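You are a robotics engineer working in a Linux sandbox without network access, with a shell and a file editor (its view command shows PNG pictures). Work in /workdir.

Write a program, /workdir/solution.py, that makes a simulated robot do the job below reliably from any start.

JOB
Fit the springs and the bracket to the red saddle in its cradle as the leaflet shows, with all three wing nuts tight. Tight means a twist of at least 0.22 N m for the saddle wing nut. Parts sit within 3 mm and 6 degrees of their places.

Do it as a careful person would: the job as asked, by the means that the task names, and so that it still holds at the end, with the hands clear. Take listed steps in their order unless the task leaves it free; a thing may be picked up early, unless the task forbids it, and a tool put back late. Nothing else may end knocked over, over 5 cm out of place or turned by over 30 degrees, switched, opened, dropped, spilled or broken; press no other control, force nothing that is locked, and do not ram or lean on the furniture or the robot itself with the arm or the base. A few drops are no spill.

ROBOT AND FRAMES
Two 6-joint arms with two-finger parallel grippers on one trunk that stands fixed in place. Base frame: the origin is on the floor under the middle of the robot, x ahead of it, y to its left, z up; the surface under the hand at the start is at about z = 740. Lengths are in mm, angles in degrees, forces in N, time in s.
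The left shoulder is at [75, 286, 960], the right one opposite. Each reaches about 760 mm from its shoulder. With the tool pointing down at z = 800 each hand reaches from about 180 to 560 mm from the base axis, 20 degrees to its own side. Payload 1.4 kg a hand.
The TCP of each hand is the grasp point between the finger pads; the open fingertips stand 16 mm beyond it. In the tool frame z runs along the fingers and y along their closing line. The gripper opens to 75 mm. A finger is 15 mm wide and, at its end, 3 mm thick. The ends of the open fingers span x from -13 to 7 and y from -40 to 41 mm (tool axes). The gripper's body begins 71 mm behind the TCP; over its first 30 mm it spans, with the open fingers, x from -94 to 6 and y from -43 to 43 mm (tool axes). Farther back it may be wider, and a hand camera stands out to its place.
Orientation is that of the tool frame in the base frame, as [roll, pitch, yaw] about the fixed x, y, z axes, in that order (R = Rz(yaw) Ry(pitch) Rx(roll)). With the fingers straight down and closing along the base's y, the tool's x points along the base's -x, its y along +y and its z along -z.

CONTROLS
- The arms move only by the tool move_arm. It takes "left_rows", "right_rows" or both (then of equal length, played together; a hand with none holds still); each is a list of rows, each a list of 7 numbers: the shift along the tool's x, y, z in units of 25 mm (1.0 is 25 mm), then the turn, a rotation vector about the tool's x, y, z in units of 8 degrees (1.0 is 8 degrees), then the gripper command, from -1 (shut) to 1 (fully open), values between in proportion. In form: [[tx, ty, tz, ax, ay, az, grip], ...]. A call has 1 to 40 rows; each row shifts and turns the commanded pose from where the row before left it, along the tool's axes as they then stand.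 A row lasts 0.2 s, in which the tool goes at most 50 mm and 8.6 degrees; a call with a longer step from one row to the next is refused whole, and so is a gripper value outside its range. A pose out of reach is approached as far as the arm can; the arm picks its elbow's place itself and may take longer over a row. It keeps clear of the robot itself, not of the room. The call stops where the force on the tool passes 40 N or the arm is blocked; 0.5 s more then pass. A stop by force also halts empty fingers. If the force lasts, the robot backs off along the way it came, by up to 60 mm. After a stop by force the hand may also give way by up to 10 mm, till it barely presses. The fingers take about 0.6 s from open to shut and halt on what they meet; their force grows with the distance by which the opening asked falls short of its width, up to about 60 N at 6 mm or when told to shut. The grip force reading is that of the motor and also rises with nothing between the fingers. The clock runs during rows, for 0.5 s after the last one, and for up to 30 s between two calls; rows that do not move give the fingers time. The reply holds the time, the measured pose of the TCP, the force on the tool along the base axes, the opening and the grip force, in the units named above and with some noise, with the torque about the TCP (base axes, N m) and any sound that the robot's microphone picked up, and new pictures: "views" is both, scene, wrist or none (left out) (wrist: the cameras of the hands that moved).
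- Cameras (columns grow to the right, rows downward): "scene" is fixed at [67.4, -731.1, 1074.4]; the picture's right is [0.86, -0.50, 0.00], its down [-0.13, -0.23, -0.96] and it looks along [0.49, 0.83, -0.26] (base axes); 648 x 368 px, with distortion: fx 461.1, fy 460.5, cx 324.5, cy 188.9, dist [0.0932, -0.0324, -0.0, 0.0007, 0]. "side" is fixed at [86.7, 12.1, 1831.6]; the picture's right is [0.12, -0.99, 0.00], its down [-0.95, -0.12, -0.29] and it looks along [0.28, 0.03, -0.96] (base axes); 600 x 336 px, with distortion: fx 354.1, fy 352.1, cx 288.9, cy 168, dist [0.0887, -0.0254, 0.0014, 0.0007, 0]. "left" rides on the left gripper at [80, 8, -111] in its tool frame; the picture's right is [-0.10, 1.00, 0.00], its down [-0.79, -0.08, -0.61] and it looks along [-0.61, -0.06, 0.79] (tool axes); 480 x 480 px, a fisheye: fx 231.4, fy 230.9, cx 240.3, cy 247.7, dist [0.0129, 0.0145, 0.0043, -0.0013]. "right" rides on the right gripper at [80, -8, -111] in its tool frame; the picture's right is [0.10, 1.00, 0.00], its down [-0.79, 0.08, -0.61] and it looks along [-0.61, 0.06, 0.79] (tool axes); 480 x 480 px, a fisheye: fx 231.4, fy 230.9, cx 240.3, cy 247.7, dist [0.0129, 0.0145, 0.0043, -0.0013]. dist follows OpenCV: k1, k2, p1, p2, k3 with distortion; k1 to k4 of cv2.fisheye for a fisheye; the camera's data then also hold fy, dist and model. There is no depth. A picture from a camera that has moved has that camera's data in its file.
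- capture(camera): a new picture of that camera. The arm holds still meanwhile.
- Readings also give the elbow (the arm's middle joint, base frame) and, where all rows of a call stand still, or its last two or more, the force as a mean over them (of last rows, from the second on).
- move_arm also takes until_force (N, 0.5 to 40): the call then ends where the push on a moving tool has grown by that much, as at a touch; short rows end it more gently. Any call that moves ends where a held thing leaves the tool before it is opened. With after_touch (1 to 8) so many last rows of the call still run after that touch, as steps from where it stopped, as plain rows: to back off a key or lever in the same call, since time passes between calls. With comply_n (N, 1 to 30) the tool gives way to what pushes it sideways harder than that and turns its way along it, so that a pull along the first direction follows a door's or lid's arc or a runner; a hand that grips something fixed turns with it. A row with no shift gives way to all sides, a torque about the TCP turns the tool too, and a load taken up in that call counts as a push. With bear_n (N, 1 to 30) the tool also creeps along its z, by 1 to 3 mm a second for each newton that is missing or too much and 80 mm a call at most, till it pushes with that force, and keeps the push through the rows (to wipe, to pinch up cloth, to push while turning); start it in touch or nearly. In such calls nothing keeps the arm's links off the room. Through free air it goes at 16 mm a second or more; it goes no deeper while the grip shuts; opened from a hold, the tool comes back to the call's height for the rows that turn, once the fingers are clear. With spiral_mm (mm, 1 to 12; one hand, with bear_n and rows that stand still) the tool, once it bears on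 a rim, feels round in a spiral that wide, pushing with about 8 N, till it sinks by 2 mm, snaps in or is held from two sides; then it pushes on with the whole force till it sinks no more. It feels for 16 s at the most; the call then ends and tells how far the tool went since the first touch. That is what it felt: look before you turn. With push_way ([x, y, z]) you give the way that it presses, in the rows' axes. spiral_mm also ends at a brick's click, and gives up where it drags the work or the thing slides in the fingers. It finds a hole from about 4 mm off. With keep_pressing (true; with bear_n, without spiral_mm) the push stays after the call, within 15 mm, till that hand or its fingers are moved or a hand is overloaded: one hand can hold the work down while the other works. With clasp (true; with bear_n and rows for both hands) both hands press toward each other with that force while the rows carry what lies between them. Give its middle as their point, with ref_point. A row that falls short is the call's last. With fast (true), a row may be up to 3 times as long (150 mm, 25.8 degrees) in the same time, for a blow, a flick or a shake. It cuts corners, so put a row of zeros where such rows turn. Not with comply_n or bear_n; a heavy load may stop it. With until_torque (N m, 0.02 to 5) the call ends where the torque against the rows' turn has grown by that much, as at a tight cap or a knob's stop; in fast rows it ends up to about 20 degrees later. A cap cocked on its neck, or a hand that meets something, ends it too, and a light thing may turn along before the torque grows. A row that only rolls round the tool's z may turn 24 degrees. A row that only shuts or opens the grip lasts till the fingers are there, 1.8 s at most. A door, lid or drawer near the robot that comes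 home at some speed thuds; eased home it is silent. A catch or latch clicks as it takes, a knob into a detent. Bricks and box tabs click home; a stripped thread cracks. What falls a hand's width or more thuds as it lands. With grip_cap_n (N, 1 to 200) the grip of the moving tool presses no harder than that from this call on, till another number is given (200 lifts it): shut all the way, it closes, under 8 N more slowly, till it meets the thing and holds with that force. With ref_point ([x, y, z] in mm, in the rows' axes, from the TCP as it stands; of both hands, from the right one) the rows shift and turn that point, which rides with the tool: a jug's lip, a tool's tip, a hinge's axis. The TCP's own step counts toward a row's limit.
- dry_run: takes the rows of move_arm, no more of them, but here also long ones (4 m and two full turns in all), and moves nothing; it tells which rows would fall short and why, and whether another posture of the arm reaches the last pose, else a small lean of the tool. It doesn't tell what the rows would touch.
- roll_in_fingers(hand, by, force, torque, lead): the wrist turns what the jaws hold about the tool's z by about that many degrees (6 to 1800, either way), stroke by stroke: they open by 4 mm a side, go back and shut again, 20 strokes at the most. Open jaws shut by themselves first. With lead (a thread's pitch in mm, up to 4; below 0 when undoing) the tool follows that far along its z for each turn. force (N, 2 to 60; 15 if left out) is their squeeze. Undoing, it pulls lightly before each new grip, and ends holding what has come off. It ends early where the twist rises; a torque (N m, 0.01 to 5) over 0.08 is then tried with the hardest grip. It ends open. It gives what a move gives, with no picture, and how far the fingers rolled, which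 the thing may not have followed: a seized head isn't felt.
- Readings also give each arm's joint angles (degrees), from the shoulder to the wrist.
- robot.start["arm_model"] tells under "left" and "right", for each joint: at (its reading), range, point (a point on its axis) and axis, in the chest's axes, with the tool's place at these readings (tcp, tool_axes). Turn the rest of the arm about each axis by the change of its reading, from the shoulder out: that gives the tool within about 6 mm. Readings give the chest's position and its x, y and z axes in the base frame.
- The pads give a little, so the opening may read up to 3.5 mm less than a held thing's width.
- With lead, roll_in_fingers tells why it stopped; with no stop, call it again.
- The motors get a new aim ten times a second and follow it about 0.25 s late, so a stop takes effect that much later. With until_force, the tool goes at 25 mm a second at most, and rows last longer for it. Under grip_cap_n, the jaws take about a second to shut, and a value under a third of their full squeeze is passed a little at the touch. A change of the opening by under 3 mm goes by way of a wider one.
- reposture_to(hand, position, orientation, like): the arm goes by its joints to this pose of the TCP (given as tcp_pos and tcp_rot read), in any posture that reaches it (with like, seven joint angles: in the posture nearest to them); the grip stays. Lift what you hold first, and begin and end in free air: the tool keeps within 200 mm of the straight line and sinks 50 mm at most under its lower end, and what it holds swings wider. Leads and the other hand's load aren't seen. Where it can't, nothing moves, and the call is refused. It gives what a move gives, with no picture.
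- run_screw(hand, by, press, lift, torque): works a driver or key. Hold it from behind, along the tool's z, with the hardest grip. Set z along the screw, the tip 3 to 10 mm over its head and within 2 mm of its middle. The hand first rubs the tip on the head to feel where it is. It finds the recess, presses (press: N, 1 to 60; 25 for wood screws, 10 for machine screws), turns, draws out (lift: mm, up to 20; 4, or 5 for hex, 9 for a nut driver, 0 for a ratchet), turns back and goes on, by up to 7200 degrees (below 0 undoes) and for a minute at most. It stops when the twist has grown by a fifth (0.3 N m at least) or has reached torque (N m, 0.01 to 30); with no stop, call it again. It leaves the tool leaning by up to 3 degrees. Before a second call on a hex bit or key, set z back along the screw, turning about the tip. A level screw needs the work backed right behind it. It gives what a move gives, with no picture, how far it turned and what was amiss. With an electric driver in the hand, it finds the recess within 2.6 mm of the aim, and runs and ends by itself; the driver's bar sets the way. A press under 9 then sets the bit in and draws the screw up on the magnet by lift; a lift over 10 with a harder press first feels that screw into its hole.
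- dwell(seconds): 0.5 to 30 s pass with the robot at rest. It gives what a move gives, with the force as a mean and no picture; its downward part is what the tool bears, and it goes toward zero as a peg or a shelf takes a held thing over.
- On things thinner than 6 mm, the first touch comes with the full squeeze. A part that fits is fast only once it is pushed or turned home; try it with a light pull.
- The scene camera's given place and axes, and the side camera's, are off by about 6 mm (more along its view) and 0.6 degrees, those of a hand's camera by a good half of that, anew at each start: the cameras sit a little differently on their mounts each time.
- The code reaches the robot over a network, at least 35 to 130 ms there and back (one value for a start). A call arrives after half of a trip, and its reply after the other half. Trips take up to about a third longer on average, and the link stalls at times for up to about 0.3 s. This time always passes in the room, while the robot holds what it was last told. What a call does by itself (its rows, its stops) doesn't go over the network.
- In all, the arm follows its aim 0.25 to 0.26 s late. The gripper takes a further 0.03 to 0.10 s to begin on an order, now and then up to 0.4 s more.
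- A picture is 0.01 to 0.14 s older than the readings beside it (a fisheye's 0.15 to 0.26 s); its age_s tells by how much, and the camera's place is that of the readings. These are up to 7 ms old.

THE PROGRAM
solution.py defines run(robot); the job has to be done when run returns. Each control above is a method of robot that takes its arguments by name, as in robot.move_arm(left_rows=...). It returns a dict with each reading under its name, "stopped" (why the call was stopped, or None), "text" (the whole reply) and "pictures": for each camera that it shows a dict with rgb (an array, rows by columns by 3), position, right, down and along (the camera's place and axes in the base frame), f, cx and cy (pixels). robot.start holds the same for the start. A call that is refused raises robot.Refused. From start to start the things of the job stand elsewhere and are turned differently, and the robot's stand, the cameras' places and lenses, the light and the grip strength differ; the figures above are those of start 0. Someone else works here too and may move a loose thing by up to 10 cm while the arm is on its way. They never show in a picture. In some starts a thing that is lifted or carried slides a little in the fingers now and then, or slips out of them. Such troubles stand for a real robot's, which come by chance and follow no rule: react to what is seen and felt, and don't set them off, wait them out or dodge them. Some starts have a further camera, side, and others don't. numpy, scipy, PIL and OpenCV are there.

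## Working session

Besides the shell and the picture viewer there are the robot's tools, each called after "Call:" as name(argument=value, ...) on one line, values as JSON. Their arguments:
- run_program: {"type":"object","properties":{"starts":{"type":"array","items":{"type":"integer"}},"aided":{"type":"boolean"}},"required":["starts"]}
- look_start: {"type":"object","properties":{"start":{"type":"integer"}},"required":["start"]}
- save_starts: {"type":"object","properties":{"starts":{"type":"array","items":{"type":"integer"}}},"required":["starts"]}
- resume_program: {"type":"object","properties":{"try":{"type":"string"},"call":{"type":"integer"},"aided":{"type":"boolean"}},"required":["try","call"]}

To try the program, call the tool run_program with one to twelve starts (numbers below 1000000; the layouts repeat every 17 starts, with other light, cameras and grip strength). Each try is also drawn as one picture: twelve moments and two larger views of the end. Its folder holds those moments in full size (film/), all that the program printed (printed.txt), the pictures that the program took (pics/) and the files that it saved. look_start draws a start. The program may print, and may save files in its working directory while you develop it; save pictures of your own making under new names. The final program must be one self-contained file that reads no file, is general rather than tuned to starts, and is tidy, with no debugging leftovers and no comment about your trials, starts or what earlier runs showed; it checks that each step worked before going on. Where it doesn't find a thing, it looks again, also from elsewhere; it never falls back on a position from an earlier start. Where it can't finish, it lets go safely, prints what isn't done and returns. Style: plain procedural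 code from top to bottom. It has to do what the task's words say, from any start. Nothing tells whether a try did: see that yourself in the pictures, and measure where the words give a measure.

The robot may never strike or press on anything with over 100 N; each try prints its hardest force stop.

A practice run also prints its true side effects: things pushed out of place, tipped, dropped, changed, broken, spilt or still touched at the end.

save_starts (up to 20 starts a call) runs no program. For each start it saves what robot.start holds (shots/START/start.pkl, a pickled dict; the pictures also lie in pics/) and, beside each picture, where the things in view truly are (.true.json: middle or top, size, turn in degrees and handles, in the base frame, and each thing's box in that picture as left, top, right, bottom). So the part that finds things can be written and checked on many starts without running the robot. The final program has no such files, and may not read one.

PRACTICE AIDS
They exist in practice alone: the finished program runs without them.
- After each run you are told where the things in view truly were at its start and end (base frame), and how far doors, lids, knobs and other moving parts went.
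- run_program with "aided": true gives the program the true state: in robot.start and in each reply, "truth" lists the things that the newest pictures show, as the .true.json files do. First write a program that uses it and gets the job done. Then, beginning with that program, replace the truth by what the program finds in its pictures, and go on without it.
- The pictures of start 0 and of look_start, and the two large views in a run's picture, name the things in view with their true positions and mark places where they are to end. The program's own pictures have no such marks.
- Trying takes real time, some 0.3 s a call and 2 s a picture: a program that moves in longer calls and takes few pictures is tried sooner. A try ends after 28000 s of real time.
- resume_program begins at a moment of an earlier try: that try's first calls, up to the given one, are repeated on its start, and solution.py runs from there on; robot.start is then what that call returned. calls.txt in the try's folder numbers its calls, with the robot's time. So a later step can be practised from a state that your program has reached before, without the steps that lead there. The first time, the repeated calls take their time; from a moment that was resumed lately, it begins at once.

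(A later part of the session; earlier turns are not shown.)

Call:
run_program(starts=[270,271,272,273,274,275,276,277,278,279,280,281], aided=true)

```text
start 270: the program ran to its end; ended at 2296 s after 1025 calls; force stops 0; side effects: none; picture: runs/019_start270/film.png
truly, at the start (base frame, mm): rubber pad middle [528.0, -78.0, 755.0], turned -97.0 degrees; saddle washer middle [377.0, -70.0, 750.0], turned -76.0 degrees; rubber pad middle [330.0, -55.0, 755.0], turned 91.0 degrees; saddle washer middle [440.0, -94.0, 750.0], turned -75.0 degrees; rubber pad middle [739.0, -234.0, 746.0], turned 1.0 degrees; saddle washer middle [412.0, -136.0, 750.0], turned -107.0 degrees; coil spring middle [579.0, -94.0, 769.0], turned -179.0 degrees; spring cup middle [710.0, -94.0, 745.0], turned -79.0 degrees; coil spring middle [324.0, -204.0, 769.0], turned -173.0 degrees; spring cup middle [474.0, -274.0, 745.0], turned 67.0 degrees; nose spacer middle [555.0, -319.0, 762.0], turned -80.0 degrees; saddle bracket middle [516.0, 515.0, 777.0], turned 173.0 degrees; saddle wing nut middle [337.0, -268.0, 751.0], turned -43.0 degrees; saddle wing nut middle [336.0, 29.0, 751.0], turned 69.0 degrees; saddle wing nut middle [362.0, -130.0, 760.0], turned -62.0 degrees; pedal block middle [445.0, -335.0, 776.0], turned -80.0 degrees
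truly, at the end (base frame, mm): rubber pad middle [407.0, 253.0, 764.0], turned -106.0 degrees; saddle washer middle [523.0, 251.0, 813.0], turned -18.0 degrees; rubber pad middle [523.0, 251.0, 764.0], turned 140.0 degrees; saddle washer middle [407.0, 253.0, 813.0], turned -74.0 degrees; rubber pad middle [463.0, 68.0, 764.0], turned 93.0 degrees; coil spring middle [523.0, 251.0, 786.0], turned -179.0 degrees; spring cup middle [407.0, 253.0, 804.0], turned 29.0 degrees; coil spring middle [407.0, 252.0, 786.0], turned -126.0 degrees; spring cup middle [523.0, 251.0, 804.0], turned 28.0 degrees; nose spacer middle [463.0, 68.0, 787.0], turned 54.0 degrees; saddle bracket middle [463.0, 161.0, 846.0], turned -91.0 degrees; saddle wing nut middle [407.0, 253.0, 826.0], turned -30.0 degrees; saddle wing nut middle [464.0, 68.0, 826.0], turned 177.0 degrees; saddle wing nut middle [523.0, 252.0, 826.0], turned 149.0 degrees; knurled nut middle [490.0, -467.0, 874.0], turned -90.0 degrees; pedal end plate middle [490.0, -500.0, 870.0], turned -90.0 degrees

start 271: the program ran to its end; ended at 2434 s after 1074 calls; force stops 0; side effects: none; picture: runs/019_start271/film.png
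truly, at the start (base frame, mm): rubber pad middle [322.0, 120.0, 746.0], turned -54.0 degrees; saddle washer middle [529.0, -133.0, 750.0], turned -104.0 degrees; rubber pad middle [360.0, -230.0, 755.0], turned -174.0 degrees; saddle washer middle [466.0, -123.0, 750.0], turned -102.0 degrees; rubber pad middle [388.0, -357.0, 746.0], turned -98.0 degrees; saddle washer middle [417.0, -168.0, 758.0], turned -74.0 degrees; coil spring middle [579.0, -181.0, 769.0], turned -82.0 degrees; spring cup middle [298.0, -193.0, 745.0], turned 120.0 degrees; coil spring middle [750.0, -115.0, 760.0], turned 119.0 degrees; spring cup middle [673.0, -193.0, 745.0], turned 174.0 degrees; nose spacer middle [471.0, -74.0, 771.0], turned 161.0 degrees; saddle bracket middle [388.0, 459.0, 777.0], turned 101.0 degrees; saddle wing nut middle [365.0, -145.0, 760.0], turned 43.0 degrees; saddle wing nut middle [471.0, -201.0, 760.0], turned 133.0 degrees; saddle wing nut middle [295.0, -88.0, 751.0], turned 136.0 degrees; pedal block middle [445.0, -385.0, 776.0], turned -80.0 degrees
truly, at the end (base frame, mm): rubber pad middle [524.0, 201.0, 764.0], turned 4.0 degrees; saddle washer middle [464.0, 18.0, 814.0], turned 92.0 degrees; rubber pad middle [408.0, 203.0, 764.0], turned 86.0 degrees; saddle washer middle [408.0, 202.0, 813.0], turned -40.0 degrees; rubber pad middle [464.0, 18.0, 764.0], turned 33.0 degrees; saddle washer middle [524.0, 202.0, 813.0], turned -30.0 degrees; coil spring middle [524.0, 201.0, 786.0], turned 59.0 degrees; spring cup middle [523.0, 201.0, 804.0], turned 29.0 degrees; coil spring middle [408.0, 202.0, 786.0], turned 33.0 degrees; spring cup middle [408.0, 203.0, 804.0], turned -87.0 degrees; nose spacer middle [464.0, 18.0, 787.0], turned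 99.0 degrees; saddle bracket middle [465.0, 110.0, 846.0], turned -91.0 degrees; saddle wing nut middle [524.0, 202.0, 826.0], turned -39.0 degrees; saddle wing nut middle [465.0, 18.0, 826.0], turned 60.0 degrees; saddle wing nut middle [408.0, 203.0, 826.0], turned -149.0 degrees; knurled nut middle [490.0, -517.0, 874.0], turned -90.0 degrees

start 272: the program ran to its end; ended at 2651 s after 1135 calls; force stops 0; side effects: none; picture: runs/019_start272/film.png
truly, at the start (base frame, mm): rubber pad middle [303.0, 40.0, 746.0], turned 40.0 degrees; saddle washer middle [409.0, -56.0, 758.0], turned -77.0 degrees; rubber pad middle [646.0, -154.0, 753.0], turned -20.0 degrees; saddle washer middle [460.0, -151.0, 750.0], turned -75.0 degrees; rubber pad middle [346.0, -79.0, 755.0], turned 120.0 degrees; saddle washer middle [410.0, -165.0, 750.0], turned -98.0 degrees; coil spring middle [426.0, -252.0, 760.0], turned -111.0 degrees; spring cup middle [474.0, -70.0, 754.0], turned 108.0 degrees; coil spring middle [739.0, -126.0, 760.0], turned 38.0 degrees; spring cup middle [708.0, -221.0, 745.0], turned -104.0 degrees; nose spacer middle [502.0, -207.0, 771.0], turned 9.0 degrees; saddle bracket middle [487.0, 528.0, 777.0], turned -97.0 degrees; saddle wing nut middle [541.0, -117.0, 760.0], turned -103.0 degrees; saddle wing nut middle [358.0, -162.0, 760.0], turned 64.0 degrees; saddle wing nut middle [328.0, -288.0, 751.0], turned -126.0 degrees; pedal block middle [445.0, -335.0, 776.0], turned -80.0 degrees
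truly, at the end (base frame, mm): rubber pad middle [524.0, 252.0, 764.0], turned -124.0 degrees; saddle washer middle [524.0, 252.0, 813.0], turned -64.0 degrees; rubber pad middle [464.0, 68.0, 764.0], turned -28.0 degrees; saddle washer middle [464.0, 68.0, 814.0], turned 110.0 degrees; rubber pad middle [408.0, 253.0, 764.0], turned -19.0 degrees; saddle washer middle [408.0, 253.0, 813.0], turned 148.0 degrees; coil spring middle [524.0, 252.0, 786.0], turned -123.0 degrees; spring cup middle [524.0, 252.0, 804.0], turned 110.0 degrees; coil spring middle [409.0, 253.0, 786.0], turned 45.0 degrees; spring cup middle [408.0, 253.0, 804.0], turned 161.0 degrees; nose spacer middle [464.0, 68.0, 787.0], turned 24.0 degrees; saddle bracket middle [464.0, 160.0, 846.0], turned -91.0 degrees; saddle wing nut middle [464.0, 69.0, 826.0], turned 58.0 degrees; saddle wing nut middle [524.0, 252.0, 826.0], turned -55.0 degrees; saddle wing nut middle [408.0, 254.0, 826.0], turned -107.0 degrees; knurled nut middle [490.0, -467.0, 874.0], turned -90.0 degrees

start 273: the program ran to its end; ended at 2820 s after 1340 calls; force stops 0; side effects: none; picture: runs/019_start273/film.png
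truly, at the start (base frame, mm): rubber pad middle [357.0, -148.0, 751.0], turned 176.0 degrees; saddle washer middle [420.0, -111.0, 750.0], turned -80.0 degrees; rubber pad middle [365.0, -13.0, 746.0], turned -18.0 degrees; saddle washer middle [524.0, -209.0, 750.0], turned -62.0 degrees; rubber pad middle [381.0, 94.0, 746.0], turned 12.0 degrees; saddle washer middle [570.0, -147.0, 750.0], turned -110.0 degrees; coil spring middle [751.0, -185.0, 760.0], turned 8.0 degrees; spring cup middle [565.0, -336.0, 745.0], turned 69.0 degrees; coil spring middle [517.0, -115.0, 769.0], turned -151.0 degrees; spring cup middle [508.0, -313.0, 745.0], turned -119.0 degrees; nose spacer middle [503.0, -64.0, 759.0], turned 175.0 degrees; saddle bracket middle [444.0, 466.0, 777.0], turned -95.0 degrees; saddle wing nut middle [360.0, -98.0, 755.0], turned -163.0 degrees; saddle wing nut middle [758.0, -137.0, 751.0], turned -175.0 degrees; saddle wing nut middle [521.0, -257.0, 760.0], turned -153.0 degrees; pedal block middle [495.0, -385.0, 776.0], turned -80.0 degrees
truly, at the end (base frame, mm): rubber pad middle [513.0, 18.0, 764.0], turned 157.0 degrees; saddle washer middle [574.0, 202.0, 813.0], turned -54.0 degrees; rubber pad middle [458.0, 204.0, 764.0], turned 10.0 degrees; saddle washer middle [459.0, 204.0, 813.0], turned 35.0 degrees; rubber pad middle [574.0, 201.0, 764.0], turned 11.0 degrees; saddle washer middle [512.0, 19.0, 814.0], turned -114.0 degrees; coil spring middle [458.0, 204.0, 786.0], turned 16.0 degrees; spring cup middle [458.0, 204.0, 804.0], turned -150.0 degrees; coil spring middle [574.0, 201.0, 786.0], turned -150.0 degrees; spring cup middle [574.0, 201.0, 804.0], turned -149.0 degrees; nose spacer middle [513.0, 18.0, 787.0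], turned -44.0 degrees; saddle bracket middle [514.0, 111.0, 845.0], turned -91.0 degrees; saddle wing nut middle [458.0, 204.0, 826.0], turned -92.0 degrees; saddle wing nut middle [513.0, 19.0, 826.0], turned 39.0 degrees; saddle wing nut middle [574.0, 202.0, 826.0], turned -47.0 degrees; knurled nut middle [540.0, -517.0, 874.0], turned -90.0 degrees

start 274: the program ran to its end; ended at 3085 s after 1547 calls; force stops 0; side effects: none; picture: runs/019_start274/film.png
truly, at the start (base frame, mm): rubber pad middle [368.0, 187.0, 746.0], turned -93.0 degrees; saddle washer middle [548.0, -202.0, 750.0], turned -91.0 degrees; rubber pad middle [592.0, -157.0, 755.0], turned -7.0 degrees; saddle washer middle [504.0, -214.0, 750.0], turned -110.0 degrees; rubber pad middle [553.0, -270.0, 755.0], turned 0.0 degrees; saddle washer middle [495.0, -284.0, 750.0], turned -99.0 degrees; coil spring middle [536.0, -123.0, 769.0], turned -23.0 degrees; spring cup middle [362.0, -83.0, 745.0], turned -46.0 degrees; coil spring middle [482.0, -377.0, 760.0], turned 62.0 degrees; spring cup middle [565.0, -325.0, 746.0], turned -72.0 degrees; nose spacer middle [737.0, -270.0, 762.0], turned -144.0 degrees; saddle bracket middle [578.0, 414.0, 777.0], turned -174.0 degrees; saddle wing nut middle [394.0, -372.0, 751.0], turned 109.0 degrees; saddle wing nut middle [367.0, -334.0, 747.0], turned 152.0 degrees; saddle wing nut middle [344.0, -216.0, 751.0], turned -64.0 degrees; red saddle middle [515.0, 89.0, 789.0], turned -90.0 degrees
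truly, at the end (base frame, mm): rubber pad middle [574.0, 151.0, 764.0], turned -30.0 degrees; saddle washer middle [513.0, -32.0, 814.0], turned 87.0 degrees; rubber pad middle [458.0, 152.0, 764.0], turned 75.0 degrees; saddle washer middle [574.0, 151.0, 813.0], turned -97.0 degrees; rubber pad middle [513.0, -32.0, 764.0], turned 102.0 degrees; saddle washer middle [459.0, 153.0, 813.0], turned -6.0 degrees; coil spring middle [458.0, 152.0, 786.0], turned -81.0 degrees; spring cup middle [574.0, 151.0, 803.0], turned 73.0 degrees; coil spring middle [574.0, 151.0, 786.0], turned 52.0 degrees; spring cup middle [458.0, 152.0, 804.0], turned 9.0 degrees; nose spacer middle [513.0, -32.0, 787.0], turned -85.0 degrees; saddle bracket middle [515.0, 60.0, 845.0], turned -91.0 degrees; saddle wing nut middle [458.0, 153.0, 826.0], turned -47.0 degrees; saddle wing nut middle [513.0, -32.0, 826.0], turned 173.0 degrees; saddle wing nut middle [574.0, 151.0, 826.0], turned 141.0 degrees; tail reflector middle [392.0, 560.0, 761.0], turned -90.0 degrees

start 275: the program ran to its end; ended at 3012 s after 1310 calls; force stops 0; side effects: none; picture: runs/019_start275/film.png
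truly, at the start (base frame, mm): rubber pad middle [442.0, -5.0, 746.0], turned -18.0 degrees; saddle washer middle [425.0, -60.0, 756.0], turned -119.0 degrees; rubber pad middle [486.0, -103.0, 755.0], turned 134.0 degrees; saddle washer middle [351.0, -77.0, 750.0], turned -78.0 degrees; rubber pad middle [645.0, -144.0, 753.0], turned -70.0 degrees; saddle washer middle [427.0, -169.0, 754.0], turned -104.0 degrees; coil spring middle [572.0, -210.0, 769.0], turned 46.0 degrees; spring cup middle [501.0, -290.0, 745.0], turned 69.0 degrees; coil spring middle [288.0, -241.0, 754.0], turned 134.0 degrees; spring cup middle [687.0, -57.0, 745.0], turned -60.0 degrees; nose spacer middle [413.0, -262.0, 762.0], turned 94.0 degrees; saddle bracket middle [464.0, 495.0, 777.0], turned -5.0 degrees; saddle wing nut middle [554.0, -100.0, 760.0], turned -146.0 degrees; saddle wing nut middle [325.0, -133.0, 760.0], turned -28.0 degrees; saddle wing nut middle [378.0, 1.0, 749.0], turned 8.0 degrees; red saddle middle [465.0, 189.0, 789.0], turned -90.0 degrees
truly, at the end (base frame, mm): rubber pad middle [522.0, 251.0, 764.0], turned 45.0 degrees; saddle washer middle [463.0, 67.0, 814.0], turned -56.0 degrees; rubber pad middle [406.0, 251.0, 764.0], turned 135.0 degrees; saddle washer middle [522.0, 251.0, 813.0], turned -23.0 degrees; rubber pad middle [464.0, 67.0, 764.0], turned 32.0 degrees; saddle washer middle [407.0, 251.0, 813.0], turned 164.0 degrees; coil spring middle [522.0, 251.0, 786.0], turned 27.0 degrees; spring cup middle [522.0, 251.0, 804.0], turned -25.0 degrees; coil spring middle [407.0, 251.0, 786.0], turned -108.0 degrees; spring cup middle [406.0, 251.0, 804.0], turned 20.0 degrees; nose spacer middle [463.0, 67.0, 787.0], turned -127.0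 degrees; saddle bracket middle [464.0, 160.0, 846.0], turned -90.0 degrees; saddle wing nut middle [522.0, 251.0, 826.0], turned 167.0 degrees; saddle wing nut middle [406.0, 251.0, 826.0], turned -87.0 degrees; saddle wing nut middle [464.0, 67.0, 826.0], turned 98.0 degrees; knurled nut middle [490.0, -467.0, 874.0], turned -90.0 degrees

start 276: the program ran to its end; ended at 2327 s after 1088 calls; force stops 0; side effects: none; picture: runs/019_start276/film.png
truly, at the start (base frame, mm): rubber pad middle [305.0, 22.0, 746.0], turned 51.0 degrees; saddle washer middle [457.0, -67.0, 750.0], turned -101.0 degrees; rubber pad middle [571.0, -84.0, 755.0], turned 164.0 degrees; saddle washer middle [384.0, -140.0, 750.0], turned -80.0 degrees; rubber pad middle [691.0, -125.0, 746.0], turned 132.0 degrees; saddle washer middle [451.0, -121.0, 750.0], turned -105.0 degrees; coil spring middle [733.0, -194.0, 760.0], turned 29.0 degrees; spring cup middle [509.0, -115.0, 754.0], turned -168.0 degrees; coil spring middle [522.0, -276.0, 760.0], turned 43.0 degrees; spring cup middle [321.0, 100.0, 745.0], turned -156.0 degrees; nose spacer middle [597.0, -162.0, 771.0], turned -144.0 degrees; saddle bracket middle [431.0, 471.0, 777.0], turned 177.0 degrees; saddle wing nut middle [539.0, -182.0, 760.0], turned -23.0 degrees; saddle wing nut middle [359.0, -296.0, 751.0], turned 3.0 degrees; saddle wing nut middle [357.0, -9.0, 753.0], turned -79.0 degrees; red saddle middle [465.0, 189.0, 789.0], turned -90.0 degrees
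truly, at the end (base frame, mm): rubber pad middle [523.0, 250.0, 764.0], turned 101.0 degrees; saddle washer middle [522.0, 251.0, 813.0], turned -44.0 degrees; rubber pad middle [407.0, 251.0, 764.0], turned -115.0 degrees; saddle washer middle [407.0, 252.0, 813.0], turned -27.0 degrees; rubber pad middle [464.0, 67.0, 764.0], turned -139.0 degrees; saddle washer middle [464.0, 67.0, 814.0], turned -148.0 degrees; coil spring middle [407.0, 251.0, 786.0], turned 26.0 degrees; spring cup middle [407.0, 252.0, 804.0], turned -171.0 degrees; coil spring middle [523.0, 250.0, 786.0], turned 41.0 degrees; spring cup middle [523.0, 251.0, 804.0], turned -34.0 degrees; nose spacer middle [463.0, 67.0, 787.0], turned -103.0 degrees; saddle bracket middle [464.0, 160.0, 846.0], turned -90.0 degrees; saddle wing nut middle [407.0, 252.0, 826.0], turned -10.0 degrees; saddle wing nut middle [523.0, 251.0, 826.0], turned -31.0 degrees; saddle wing nut middle [464.0, 67.0, 826.0], turned 88.0 degrees; knurled nut middle [490.0, -467.0, 874.0], turned -90.0 degrees

start 277: the program ran to its end; ended at 2311 s after 1018 calls; force stops 0; side effects: none; picture: runs/019_start277/film.png
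truly, at the start (base frame, mm): rubber pad middle [313.0, 19.0, 746.0], turned 34.0 degrees; saddle washer middle [469.0, -57.0, 750.0], turned -82.0 degrees; rubber pad middle [365.0, -79.0, 755.0], turned -175.0 degrees; saddle washer middle [413.0, -121.0, 758.0], turned -97.0 degrees; rubber pad middle [618.0, -244.0, 746.0], turned 133.0 degrees; saddle washer middle [357.0, -128.0, 750.0], turned -94.0 degrees; coil spring middle [535.0, 3.0, 762.0], turned -10.0 degrees; spring cup middle [475.0, -155.0, 754.0], turned -108.0 degrees; coil spring middle [465.0, -102.0, 769.0], turned 98.0 degrees; spring cup middle [528.0, -81.0, 754.0], turned 171.0 degrees; nose spacer middle [510.0, -211.0, 771.0], turned 73.0 degrees; saddle bracket middle [413.0, 486.0, 777.0], turned -35.0 degrees; saddle wing nut middle [580.0, -87.0, 760.0], turned -95.0 degrees; saddle wing nut middle [312.0, 107.0, 751.0], turned -71.0 degrees; saddle wing nut middle [697.0, -158.0, 751.0], turned 108.0 degrees; knurled nut middle [490.0, -467.0, 874.0], turned -90.0 degrees
truly, at the end (base frame, mm): rubber pad middle [524.0, 252.0, 764.0], turned -117.0 degrees; saddle washer middle [523.0, 253.0, 813.0], turned -68.0 degrees; rubber pad middle [408.0, 253.0, 764.0], turned -134.0 degrees; saddle washer middle [408.0, 253.0, 813.0], turned -123.0 degrees; rubber pad middle [465.0, 68.0, 764.0], turned -95.0 degrees; saddle washer middle [466.0, 68.0, 814.0], turned 123.0 degrees; coil spring middle [408.0, 253.0, 786.0], turned 176.0 degrees; spring cup middle [408.0, 253.0, 804.0], turned 141.0 degrees; coil spring middle [524.0, 252.0, 786.0], turned 104.0 degrees; spring cup middle [524.0, 252.0, 804.0], turned 170.0 degrees; nose spacer middle [465.0, 68.0, 787.0], turned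 -77.0 degrees; saddle bracket middle [465.0, 160.0, 846.0], turned -90.0 degrees; saddle wing nut middle [408.0, 253.0, 826.0], turned 119.0 degrees; saddle wing nut middle [524.0, 253.0, 826.0], turned 138.0 degrees; saddle wing nut middle [465.0, 69.0, 826.0], turned -14.0 degrees; knurled nut middle [490.0, -467.0, 874.0], turned -90.0 degrees

start 278: the program ran to its end; ended at 2378 s after 1052 calls; force stops 0; side effects: none; picture: runs/019_start278/film.png
truly, at the start (base frame, mm): rubber pad middle [450.0, -265.0, 746.0], turned 21.0 degrees; saddle washer middle [411.0, -70.0, 750.0], turned -89.0 degrees; rubber pad middle [528.0, -271.0, 746.0], turned 174.0 degrees; saddle washer middle [490.0, -67.0, 750.0], turned -96.0 degrees; rubber pad middle [712.0, -134.0, 746.0], turned -9.0 degrees; saddle washer middle [398.0, -120.0, 756.0], turned -90.0 degrees; coil spring middle [557.0, -65.0, 769.0], turned -71.0 degrees; spring cup middle [670.0, -219.0, 745.0], turned 176.0 degrees; coil spring middle [507.0, -134.0, 769.0], turned -114.0 degrees; spring cup middle [322.0, 99.0, 745.0], turned -90.0 degrees; nose spacer middle [354.0, -311.0, 762.0], turned 6.0 degrees; saddle bracket middle [423.0, 497.0, 777.0], turned 11.0 degrees; saddle wing nut middle [717.0, -64.0, 751.0], turned 28.0 degrees; saddle wing nut middle [312.0, 202.0, 751.0], turned -82.0 degrees; saddle wing nut middle [497.0, -3.0, 752.0], turned 139.0 degrees; knurled nut middle [490.0, -467.0, 874.0], turned -90.0 degrees
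truly, at the end (base frame, mm): rubber pad middle [406.0, 251.0, 764.0], turned -71.0 degrees; saddle washer middle [465.0, 67.0, 814.0], turned 129.0 degrees; rubber pad middle [522.0, 252.0, 764.0], turned -110.0 degrees; saddle washer middle [406.0, 252.0, 813.0], turned -78.0 degrees; rubber pad middle [465.0, 68.0, 764.0], turned 94.0 degrees; saddle washer middle [522.0, 252.0, 813.0], turned -72.0 degrees; coil spring middle [522.0, 252.0, 786.0], turned -74.0 degrees; spring cup middle [406.0, 252.0, 804.0], turned -35.0 degrees; coil spring middle [406.0, 252.0, 786.0], turned 50.0 degrees; spring cup middle [522.0, 252.0, 804.0], turned -67.0 degrees; nose spacer middle [465.0, 67.0, 787.0], turned -31.0 degrees; saddle bracket middle [465.0, 160.0, 846.0], turned -90.0 degrees; saddle wing nut middle [465.0, 68.0, 826.0], turned -85.0 degrees; saddle wing nut middle [522.0, 252.0, 826.0], turned 147.0 degrees; saddle wing nut middle [406.0, 252.0, 826.0], turned -50.0 degrees; knurled nut middle [490.0, -467.0, 874.0], turned -90.0 degrees

start 279: the program ran to its end; ended at 2255 s after 1015 calls; force stops 0; side effects: none; picture: runs/019_start279/film.png
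truly, at the start (base frame, mm): rubber pad middle [642.0, -152.0, 746.0], turned 84.0 degrees; saddle washer middle [343.0, -22.0, 750.0], turned -83.0 degrees; rubber pad middle [429.0, 12.0, 755.0], turned -13.0 degrees; saddle washer middle [323.0, -82.0, 750.0], turned -90.0 degrees; rubber pad middle [550.0, -188.0, 746.0], turned -17.0 degrees; saddle washer middle [363.0, -116.0, 750.0], turned -82.0 degrees; coil spring middle [635.0, -62.0, 754.0], turned 90.0 degrees; spring cup middle [451.0, -55.0, 754.0], turned -6.0 degrees; coil spring middle [479.0, -204.0, 760.0], turned 165.0 degrees; spring cup middle [277.0, 123.0, 745.0], turned -57.0 degrees; nose spacer middle [682.0, -22.0, 762.0], turned 117.0 degrees; saddle bracket middle [400.0, 553.0, 777.0], turned 18.0 degrees; saddle wing nut middle [274.0, -58.0, 760.0], turned -105.0 degrees; saddle wing nut middle [526.0, -43.0, 760.0], turned -106.0 degrees; saddle wing nut middle [433.0, -108.0, 760.0], turned -27.0 degrees; knurled nut middle [440.0, -483.0, 874.0], turned -90.0 degrees
truly, at the end (base frame, mm): rubber pad middle [414.0, 118.0, 764.0], turned -155.0 degrees; saddle washer middle [473.0, 302.0, 813.0], turned -18.0 degrees; rubber pad middle [473.0, 302.0, 764.0], turned 27.0 degrees; saddle washer middle [358.0, 303.0, 813.0], turned -26.0 degrees; rubber pad middle [357.0, 302.0, 764.0], turned 43.0 degrees; saddle washer middle [413.0, 118.0, 814.0], turned -89.0 degrees; coil spring middle [357.0, 303.0, 786.0], turned -8.0 degrees; spring cup middle [357.0, 303.0, 804.0], turned 55.0 degrees; coil spring middle [473.0, 302.0, 786.0], turned -21.0 degrees; spring cup middle [473.0, 301.0, 804.0], turned 162.0 degrees; nose spacer middle [414.0, 118.0, 787.0], turned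 118.0 degrees; saddle bracket middle [414.0, 211.0, 846.0], turned -91.0 degrees; saddle wing nut middle [414.0, 118.0, 826.0], turned 3.0 degrees; saddle wing nut middle [357.0, 303.0, 826.0], turned 129.0 degrees; saddle wing nut middle [473.0, 302.0, 826.0], turned 140.0 degrees; knurled nut middle [440.0, -417.0, 874.0], turned -90.0 degrees

start 280: the program ran to its end; ended at 2597 s after 1172 calls; force stops 0; side effects: none; picture: runs/019_start280/film.png
truly, at the start (base frame, mm): rubber pad middle [315.0, 12.0, 746.0], turned 152.0 degrees; saddle washer middle [377.0, -70.0, 750.0], turned -89.0 degrees; rubber pad middle [553.0, -78.0, 755.0], turned -7.0 degrees; saddle washer middle [500.0, -157.0, 750.0], turned -101.0 degrees; rubber pad middle [738.0, -82.0, 746.0], turned 145.0 degrees; saddle washer middle [367.0, -154.0, 750.0], turned -85.0 degrees; coil spring middle [697.0, -225.0, 760.0], turned -106.0 degrees; spring cup middle [312.0, 167.0, 745.0], turned 8.0 degrees; coil spring middle [366.0, -295.0, 760.0], turned -166.0 degrees; spring cup middle [479.0, -106.0, 754.0], turned 128.0 degrees; nose spacer middle [634.0, -62.0, 771.0], turned 117.0 degrees; saddle bracket middle [596.0, 503.0, 777.0], turned 2.0 degrees; saddle wing nut middle [295.0, -227.0, 747.0], turned 124.0 degrees; saddle wing nut middle [473.0, -283.0, 751.0], turned -177.0 degrees; saddle wing nut middle [573.0, -155.0, 760.0], turned -86.0 degrees; pedal block middle [445.0, -335.0, 776.0], turned -80.0 degrees
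truly, at the end (base frame, mm): rubber pad middle [522.0, 251.0, 764.0], turned -153.0 degrees; saddle washer middle [522.0, 252.0, 813.0], turned -39.0 degrees; rubber pad middle [407.0, 251.0, 764.0], turned -28.0 degrees; saddle washer middle [464.0, 67.0, 814.0], turned 122.0 degrees; rubber pad middle [465.0, 67.0, 764.0], turned -160.0 degrees; saddle washer middle [407.0, 251.0, 813.0], turned -80.0 degrees; coil spring middle [406.0, 252.0, 786.0], turned -106.0 degrees; spring cup middle [522.0, 252.0, 804.0], turned -171.0 degrees; coil spring middle [523.0, 251.0, 786.0], turned 8.0 degrees; spring cup middle [406.0, 251.0, 804.0], turned 107.0 degrees; nose spacer middle [464.0, 67.0, 787.0], turned 110.0 degrees; saddle bracket middle [465.0, 160.0, 846.0], turned -90.0 degrees; saddle wing nut middle [465.0, 68.0, 826.0], turned 96.0 degrees; saddle wing nut middle [523.0, 252.0, 826.0], turned -126.0 degrees; saddle wing nut middle [407.0, 252.0, 826.0], turned 63.0 degrees; knurled nut middle [490.0, -467.0, 874.0], turned -90.0 degrees

start 281: the program ran to its end; ended at 1349 s after 582 calls; force stops 0; side effects: none; picture: runs/019_start281/film.png
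truly, at the start (base frame, mm): rubber pad middle [583.0, -232.0, 755.0], turned -91.0 degrees; saddle washer middle [468.0, -148.0, 750.0], turned -77.0 degrees; rubber pad middle [585.0, -159.0, 755.0], turned 170.0 degrees; saddle washer middle [367.0, -114.0, 750.0], turned -109.0 degrees; rubber pad middle [475.0, -250.0, 755.0], turned -57.0 degrees; saddle washer middle [531.0, -198.0, 750.0], turned -110.0 degrees; coil spring middle [469.0, -193.0, 769.0], turned 84.0 degrees; spring cup middle [536.0, -65.0, 749.0], turned -149.0 degrees; coil spring middle [528.0, -148.0, 769.0], turned -168.0 degrees; spring cup middle [346.0, -335.0, 745.0], turned 59.0 degrees; nose spacer middle [303.0, -230.0, 762.0], turned -73.0 degrees; saddle bracket middle [471.0, 446.0, 777.0], turned 68.0 degrees; saddle wing nut middle [326.0, 104.0, 751.0], turned 4.0 degrees; saddle wing nut middle [717.0, -145.0, 751.0], turned 154.0 degrees; saddle wing nut middle [309.0, 44.0, 751.0], turned -131.0 degrees; pedal block middle [445.0, -385.0, 776.0], turned -80.0 degrees
truly, at the end (base frame, mm): rubber pad middle [407.0, 203.0, 764.0], turned -11.0 degrees; saddle washer middle [468.0, -148.0, 750.0], turned -77.0 degrees; rubber pad middle [466.0, 19.0, 764.0], turned -121.0 degrees; saddle washer middle [367.0, -114.0, 750.0], turned -109.0 degrees; rubber pad middle [523.0, 204.0, 764.0], turned -69.0 degrees; saddle washer middle [531.0, -198.0, 750.0], turned -110.0 degrees; coil spring middle [407.0, 203.0, 786.0], turned 36.0 degrees; spring cup middle [584.0, 134.0, 757.0], turned -117.0 degrees; coil spring middle [523.0, 203.0, 786.0], turned -162.0 degrees; spring cup middle [523.0, 203.0, 804.0], turned -129.0 degrees; nose spacer middle [466.0, 20.0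, 788.0], turned -103.0 degrees; saddle bracket middle [471.0, 446.0, 777.0], turned 68.0 degrees; saddle wing nut middle [326.0, 104.0, 751.0], turned 4.0 degrees; saddle wing nut middle [717.0, -145.0, 751.0], turned 154.0 degrees; saddle wing nut middle [309.0, 44.0, 751.0], turned -131.0 degrees; knurled nut middle [490.0, -517.0, 874.0], turned -90.0 degrees
Not done: cup on stud 2, bracket on stud 3, washer on stud 1, washer on stud 2, washer on stud 3, nut on stud 1, nut on stud 2, nut on stud 3
```

```bash
cd /workdir; grep -n "RETRY\|NOT FITTED\|LOST\|SEARCH\|RAKE\|CLEAR\|CAP\|Error\|LEFT" runs/019*/log.txt | sed 's/runs.019_start//;s/.log.txt//' | awk -F: '{a[$1]=a[$1]" | "$3} END{for(k in a) print k,a[k]}' | sort | cut -c1-700; tail -90 runs/019_start281/log.txt | cut -c1-220
```

```text
270  | [124 302] RAKE pad [ 740.44 -231.99  746.5 ] [14.1  90.6  23.5  24.9  50.51 99.51] [ 12.88 -12.57   0.31] tilt 60.00 | [1025 2296] LEFT 0
271  | [434 1007]   RETRY | [1074 2434] LEFT 0
272  | [1135 2651] LEFT 0
273  | [431 1028]   RETRY | [1340 2820] LEFT 0
274  | [153 313]   RETRY | [198 364]   RETRY | [226 472]   RETRY | [272 516]   RETRY | [318 569]   RETRY | [332 604]   RETRY | [372 695]   RETRY | [383 715]   RETRY | [396 739]   RETRY | [407 762]   RETRY | [417 782]   RETRY | [426 801]   RETRY | [1547 3085] LEFT 0
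275  | [507 1204]   RETRY | [1310 3012] LEFT 0
276  | [523 1169]   RETRY | [1088 2326] LEFT 0
277  | [139 343]   RETRY | [1018 2311] LEFT 0
278  | [547 1271] RAKE washer [411.62 -70.27 748.79] [ 29.03  39.6  104.44  25.06   4.15  92.91] [11.68  2.73 -4.86] tilt 10.00 | [1052 2378] LEFT 0
279  | [1015 2255] LEFT 0
280  | [123 294] RAKE pad [739.64 -82.53 746.5 ] [ 11.09  88.78  30.06   9.71 -13.92  93.58] [7.97 4.19 5.18] tilt 52.50 | [976 2245]   RETRY | [1172 2597] LEFT 0
281  | [162 387]   RETRY | [172 408]   RETRY | [183 430]   RETRY | [193 452]   RETRY | [205 475]   RETRY | [214 495]   RETRY | [264 603] NOT FITTED spring 0 0.95 TRUE [-3, 0, 1] z766 t0/0 | [270 616]   RETRY | [441 996] LOST | [452 1017] SEARCH cup | [495 1117] SEARCH cup | [540 1232] SEARCH cup | [582 1349] LEFT 8
[307 693]   spot spring [-0.62 -0.45 -0.23] [ 0. -0. -0.] sup 0.53 TRUE [-1, 0, 0] z749 t0/0
[312 700]   down [ 0.21 -0.65  1.62] [-0.6  0.   0.7] trim [ 0.11  0.22 -0.32  0.12 -0.09  0.06]
[314 702]   shut 26.70 28 [-0.12 -0.21  0.66] [ 0.1 -0.7  0.2]
[315 704]   lifted [-1.1   1.49 25.57] [-0.5 -0.5 -0.4] 26.70
[316 704]   spot spring [-0.78 -0.   -0.29] [ 0. -0. -0.] sup 0.40 TRUE [-1, 0, -1] z773 t1/1
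[316 704] PUT ON spring 1 5.65 [-16.14  28.72  95.9   50.44   3.26  15.46]
[319 712]   spot spring [-0.66  0.54 -0.48] [-0. -0. -0.] sup 0.57 TRUE [0, -1, 0] z840 t0/0
[319 712]   saddle [ 0.64 -0.31 -0.71] 0.43 sup 0.67
[323 719]   lowered [-0.15  0.42  1.2 ] [-1.1  1.   4. ] 26.70
[324 724]   rubbed [ 0.3  -2.04  1.38] [ 0.2 -1.1  3.7] 26.70
[325 728]   rubbed [-0.9  -0.06  1.59] [-1.4  0.2  0.7] 26.70
[326 733]   rubbed [-0.59  0.43  1.51] [0.  0.  2.7] 26.70
[334 746]   saddle [0.08 0.5  0.24] 0.47 sup 0.62
[334 746]   saddle [ 0.1  -0.12 -0.17] 0.41 sup 0.72
[334 746]   saddle [0.7  0.67 0.55] 0.52 sup 0.59
[334 746]   seat spring match 0.62 0.47 TRUE [-2, 1, 1] z766 t0/0
[334 746] FITTED spring 1 1.75 TRUE [-2, 1, 1] z766 t0/0
[334 746] PLAN spacer 2 [ 304.99 -231.38  761.5 ] tilt 0.00 right grip 10.60 lean 20.00 w 26 True 14.13
[338 760]   spot spacer [ 1.01  0.07 -0.  ] [-0. -0. -0.] sup 0.70 TRUE [-3, 1, 1] z740 t0/0
[341 765]   down [-1.33 -0.13 -0.68] [0.2 0.6 0.5] trim [ 0.11 -0.14  0.19 -0.29  0.    0.19]
[343 767]   shut 24.30 26 [-1.27 -0.12 -0.68] [-0.1 -0.9  1.6]
[344 769]   lifted [ 0.5   0.51 30.89] [-0.4  0.4 -1.2] 24.30
[345 769]   spot spacer [0.23 0.11 0.13] [-0. -0. -0.] sup 0.57 TRUE [-3, 1, 0] z771 t0/0
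[345 769] PUT ON spacer 2 3.53 [ 36.15  55.46  50.    59.41  -9.54 -26.28]
[348 777]   spot spacer [-0.13  0.01 -0.06] [-0.  0. -0.] sup 0.52 TRUE [-1, 0, 0] z842 t1/1
[348 777]   saddle [-0.18  0.48 -0.31] 0.28 sup 0.76
[355 787]   lowered [-0.14  0.61  0.96] [0.1 0.6 2.1] 24.30
[356 792]   rubbed [ 2.31 -2.28  0.63] [-0.3 -1.   5. ] 24.30
[357 797]   rubbed [ 0.67 -0.85  0.96] [-2.3  0.   3.6] 24.30
[358 801]   rubbed [1.58 0.04 0.75] [-1.6 -1.8  2. ] 24.30
[366 815]   saddle [1.51 1.56 0.18] 0.43 sup 0.59
[366 815]   saddle [0.37 0.1  0.19] 0.74 sup 0.60
[366 815]   saddle [ 0.21 -0.42 -0.04] 0.25 sup 0.62
[366 815]   seat spacer match 0.72 0.50 TRUE [-3, 1, 1] z766 t0/0
[366 815] FITTED spacer 2 2.02 TRUE [-3, 1, 1] z766 t0/0
[366 815] PLAN cup 0 [ 348.21 -335.93  745.  ] tilt 0.00 right grip 10.80 lean -5.00 w 31.00 False 11.18
[368 823]   spot cup [ 0.54 -0.21 -0.08] [-0.  0.  0.] sup 0.59 TRUE [-3, 1, 0] z740 t0/0
[372 829]   down [ 0.68 -0.75  0.75] [-0.9  0.6  9.1] trim [ 0.08 -0.04  0.21 -0.09  0.19  0.12]
[374 831]   shut 27.80 31.00 [ 1.2  -0.94  0.86] [-0.6 -0.1  0.9]
[375 833]   lifted [ 0.26 -0.1  29.57] [-0.3  0.9 -0.1] 27.80
[376 833]   spot cup [-0.17 -1.67 -0.91] [-0.  0.  0.] sup 0.55 TRUE [-2, 2, 1] z768 t1/1
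[376 833] SET DOWN cup [338.26 -92.5  767.37] [ 26.21  36.08 110.87  37.36  -6.52  82.1 ]
[379 845]   set [336.97 -91.92 747.89] 0.74 [-0.9 -1.4  2.3]
[382 849] PLAN cup 0 [336.97 -91.92 754.  ] tilt 0.00 left grip 7.57 lean 12.50 w 31.00 True 12.69
[385 864]   spot cup [-0.5  -1.39 -0.36] [-0. -0. -0.] sup 0.54 TRUE [-1, 1, 0] z749 t0/0
[389 870]   down [ 0.74 -0.64  0.1 ] [-0.4  0.4  5.6] trim [ 0.01  0.42 -0.48  0.24 -0.2   0.01]
[391 872]   shut 27.80 31.00 [ 0.69 -0.56  1.03] [-0.8  0.6  0.8]
[392 874]   lifted [-0.68  0.63 25.39] [ 1.  -1.4 -2. ] 27.80
[393 874]   spot cup [-0.14  0.2  -0.02] [-0.  0.  0.] sup 0.65 TRUE [-1, 0, 0] z772 t2/1
[393 874] PUT ON cup 0 5.11 [-11.29  47.61  68.56  51.01   2.56   5.26]
[396 882]   spot cup [-0.04 -0.12  0.01] [0. 0. 0.] sup 0.77 TRUE [-1, 0, 0] z827 t23/23
[396 882]   saddle [-0.46 -0.51  0.25] 0.62 sup 0.53
[399 887]   landed [ 4.08 -0.59 -1.46] [-0.9  0.1  2.3] trim [-0.04 -0.03 -0.1  -0.04 -0.23 -0.15]
[400 894]   pulled in [-0.31 -0.43 -4.12] [3.33 1.1  0.6 ] 1.20
[401 896]   level [  0.06   0.22 -10.73] [-1.6  0.2 -0.6]
[402 897]   sunk [ -1.63   0.13 -15.95] [ 1.4  0.  -0.2]
[403 898]   lowered [-0.14 -0.17  5.88] [-1.6 -1.   3.7] 27.80
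[404 903]   rubbed [-0.75 -0.19  3.88] [ 2.2 -0.4  1.6] 27.80
[405 904]   lowered [-0.86 -0.    2.19] [ 1.  -0.2  2.3] 27.80
[406 909]   rubbed [-0.27 -2.35  1.37] [ 1.8 -0.4  3.6] 27.80
[407 910]   lowered [-0.85 -0.56  0.27] [-0.7 -0.9  0.7] 27.80
[415 923]   saddle [0.68 0.98 0.82] 0.77 sup 0.67
[415 923]   saddle [0.39 0.21 0.26] 0.89 sup 0.57
[415 923]   saddle [-0.09 -0.35  0.59] 0.70 sup 0.77
[415 923]   seat cup [ 0.04 -0.45 -0.51] tilt 0.34 sup 0.65 TRUE [-1, -1, 1] z799 t0/0
[415 923] FITTED cup 0 1.55 TRUE [-1, -1, 1] z799 t0/0
[415 923] PLAN cup 1 [537.71 -65.21 748.53] tilt 46.16 left grip 5.32 lean 40.00 w 31.00 False 7.23
[415 923] LOOK [537.71 -65.21 748.53]
[425 956]   found cup [536.91 -65.49 749.93] tilt 44.66 sup 0.35 area 130.05
[425 956] PLAN cup 1 [536.91 -65.49 749.93] tilt 44.66 left grip 3.29 lean 37.50 w 31.00 False 5.32
[430 977]   spot cup [ 0.34  0.95 -0.43] [ 0. -0.  0.] sup 0.61 TRUE [-1, 0, 0] z731 t43/45
[434 984]   down [-0.08  0.53 -0.87] [-0.3  0.   2.8] trim [-0.07 -0.25  0.54 -0.4  -0.17  0.02]
[436 986]   shut 29.70 31.00 [-0.34  0.47 -0.28] [0.8 0.8 1.8]
[437 988]   lifted [-0.08  0.1  29.78] [-0.8  0.7 -0.2] 29.40
[439 989]   spot cup [ 0.15  0.32 -1.14] [-0.57  0.23 -0.21] sup 0.72 TRUE [-1, 0, 0] z760 t42/43
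[439 989] SET DOWN cup [341.49 472.11 757.02] [ 22.01  33.46 118.31  29.03  -4.09  83.67]
[440 995] STOPPED stopped in row 20 (left hand): the held thing left the tool; the commanded pose is now the measured one
[441 996] LOST
[444 999] LOOK [556.34 219.7  857.74]
[452 1017] SEARCH cup
[495 1117]   found washer [ 470.3  -148.62  750.  ] tilt 0.00 sup 0.73 area 261.65
[495 1117]   found nut [327.84 103.63 751.5 ] tilt 0.00 sup 0.54 area 175.92
[495 1117]   found nut [ 720.68 -146.2   751.5 ] tilt 0.00 sup 0.72 area 101.32
[495 1117] SEARCH cup
[540 1232]   found nut [310.75  44.03 751.5 ] tilt 0.00 sup 0.61 area 146.64
[540 1232]   found nut [473.84 275.4  764.42] tilt 97.85 sup 0.17 area 145.28
[540 1232] SEARCH cup
[580 1334]   found washer [ 368.67 -113.88  750.  ] tilt 0.00 sup 0.69 area 240.00
[582 1349] LEFT 8
[582 1349] END real 1576 s, pics 144, cpu 135 s, mem 320 MB
```

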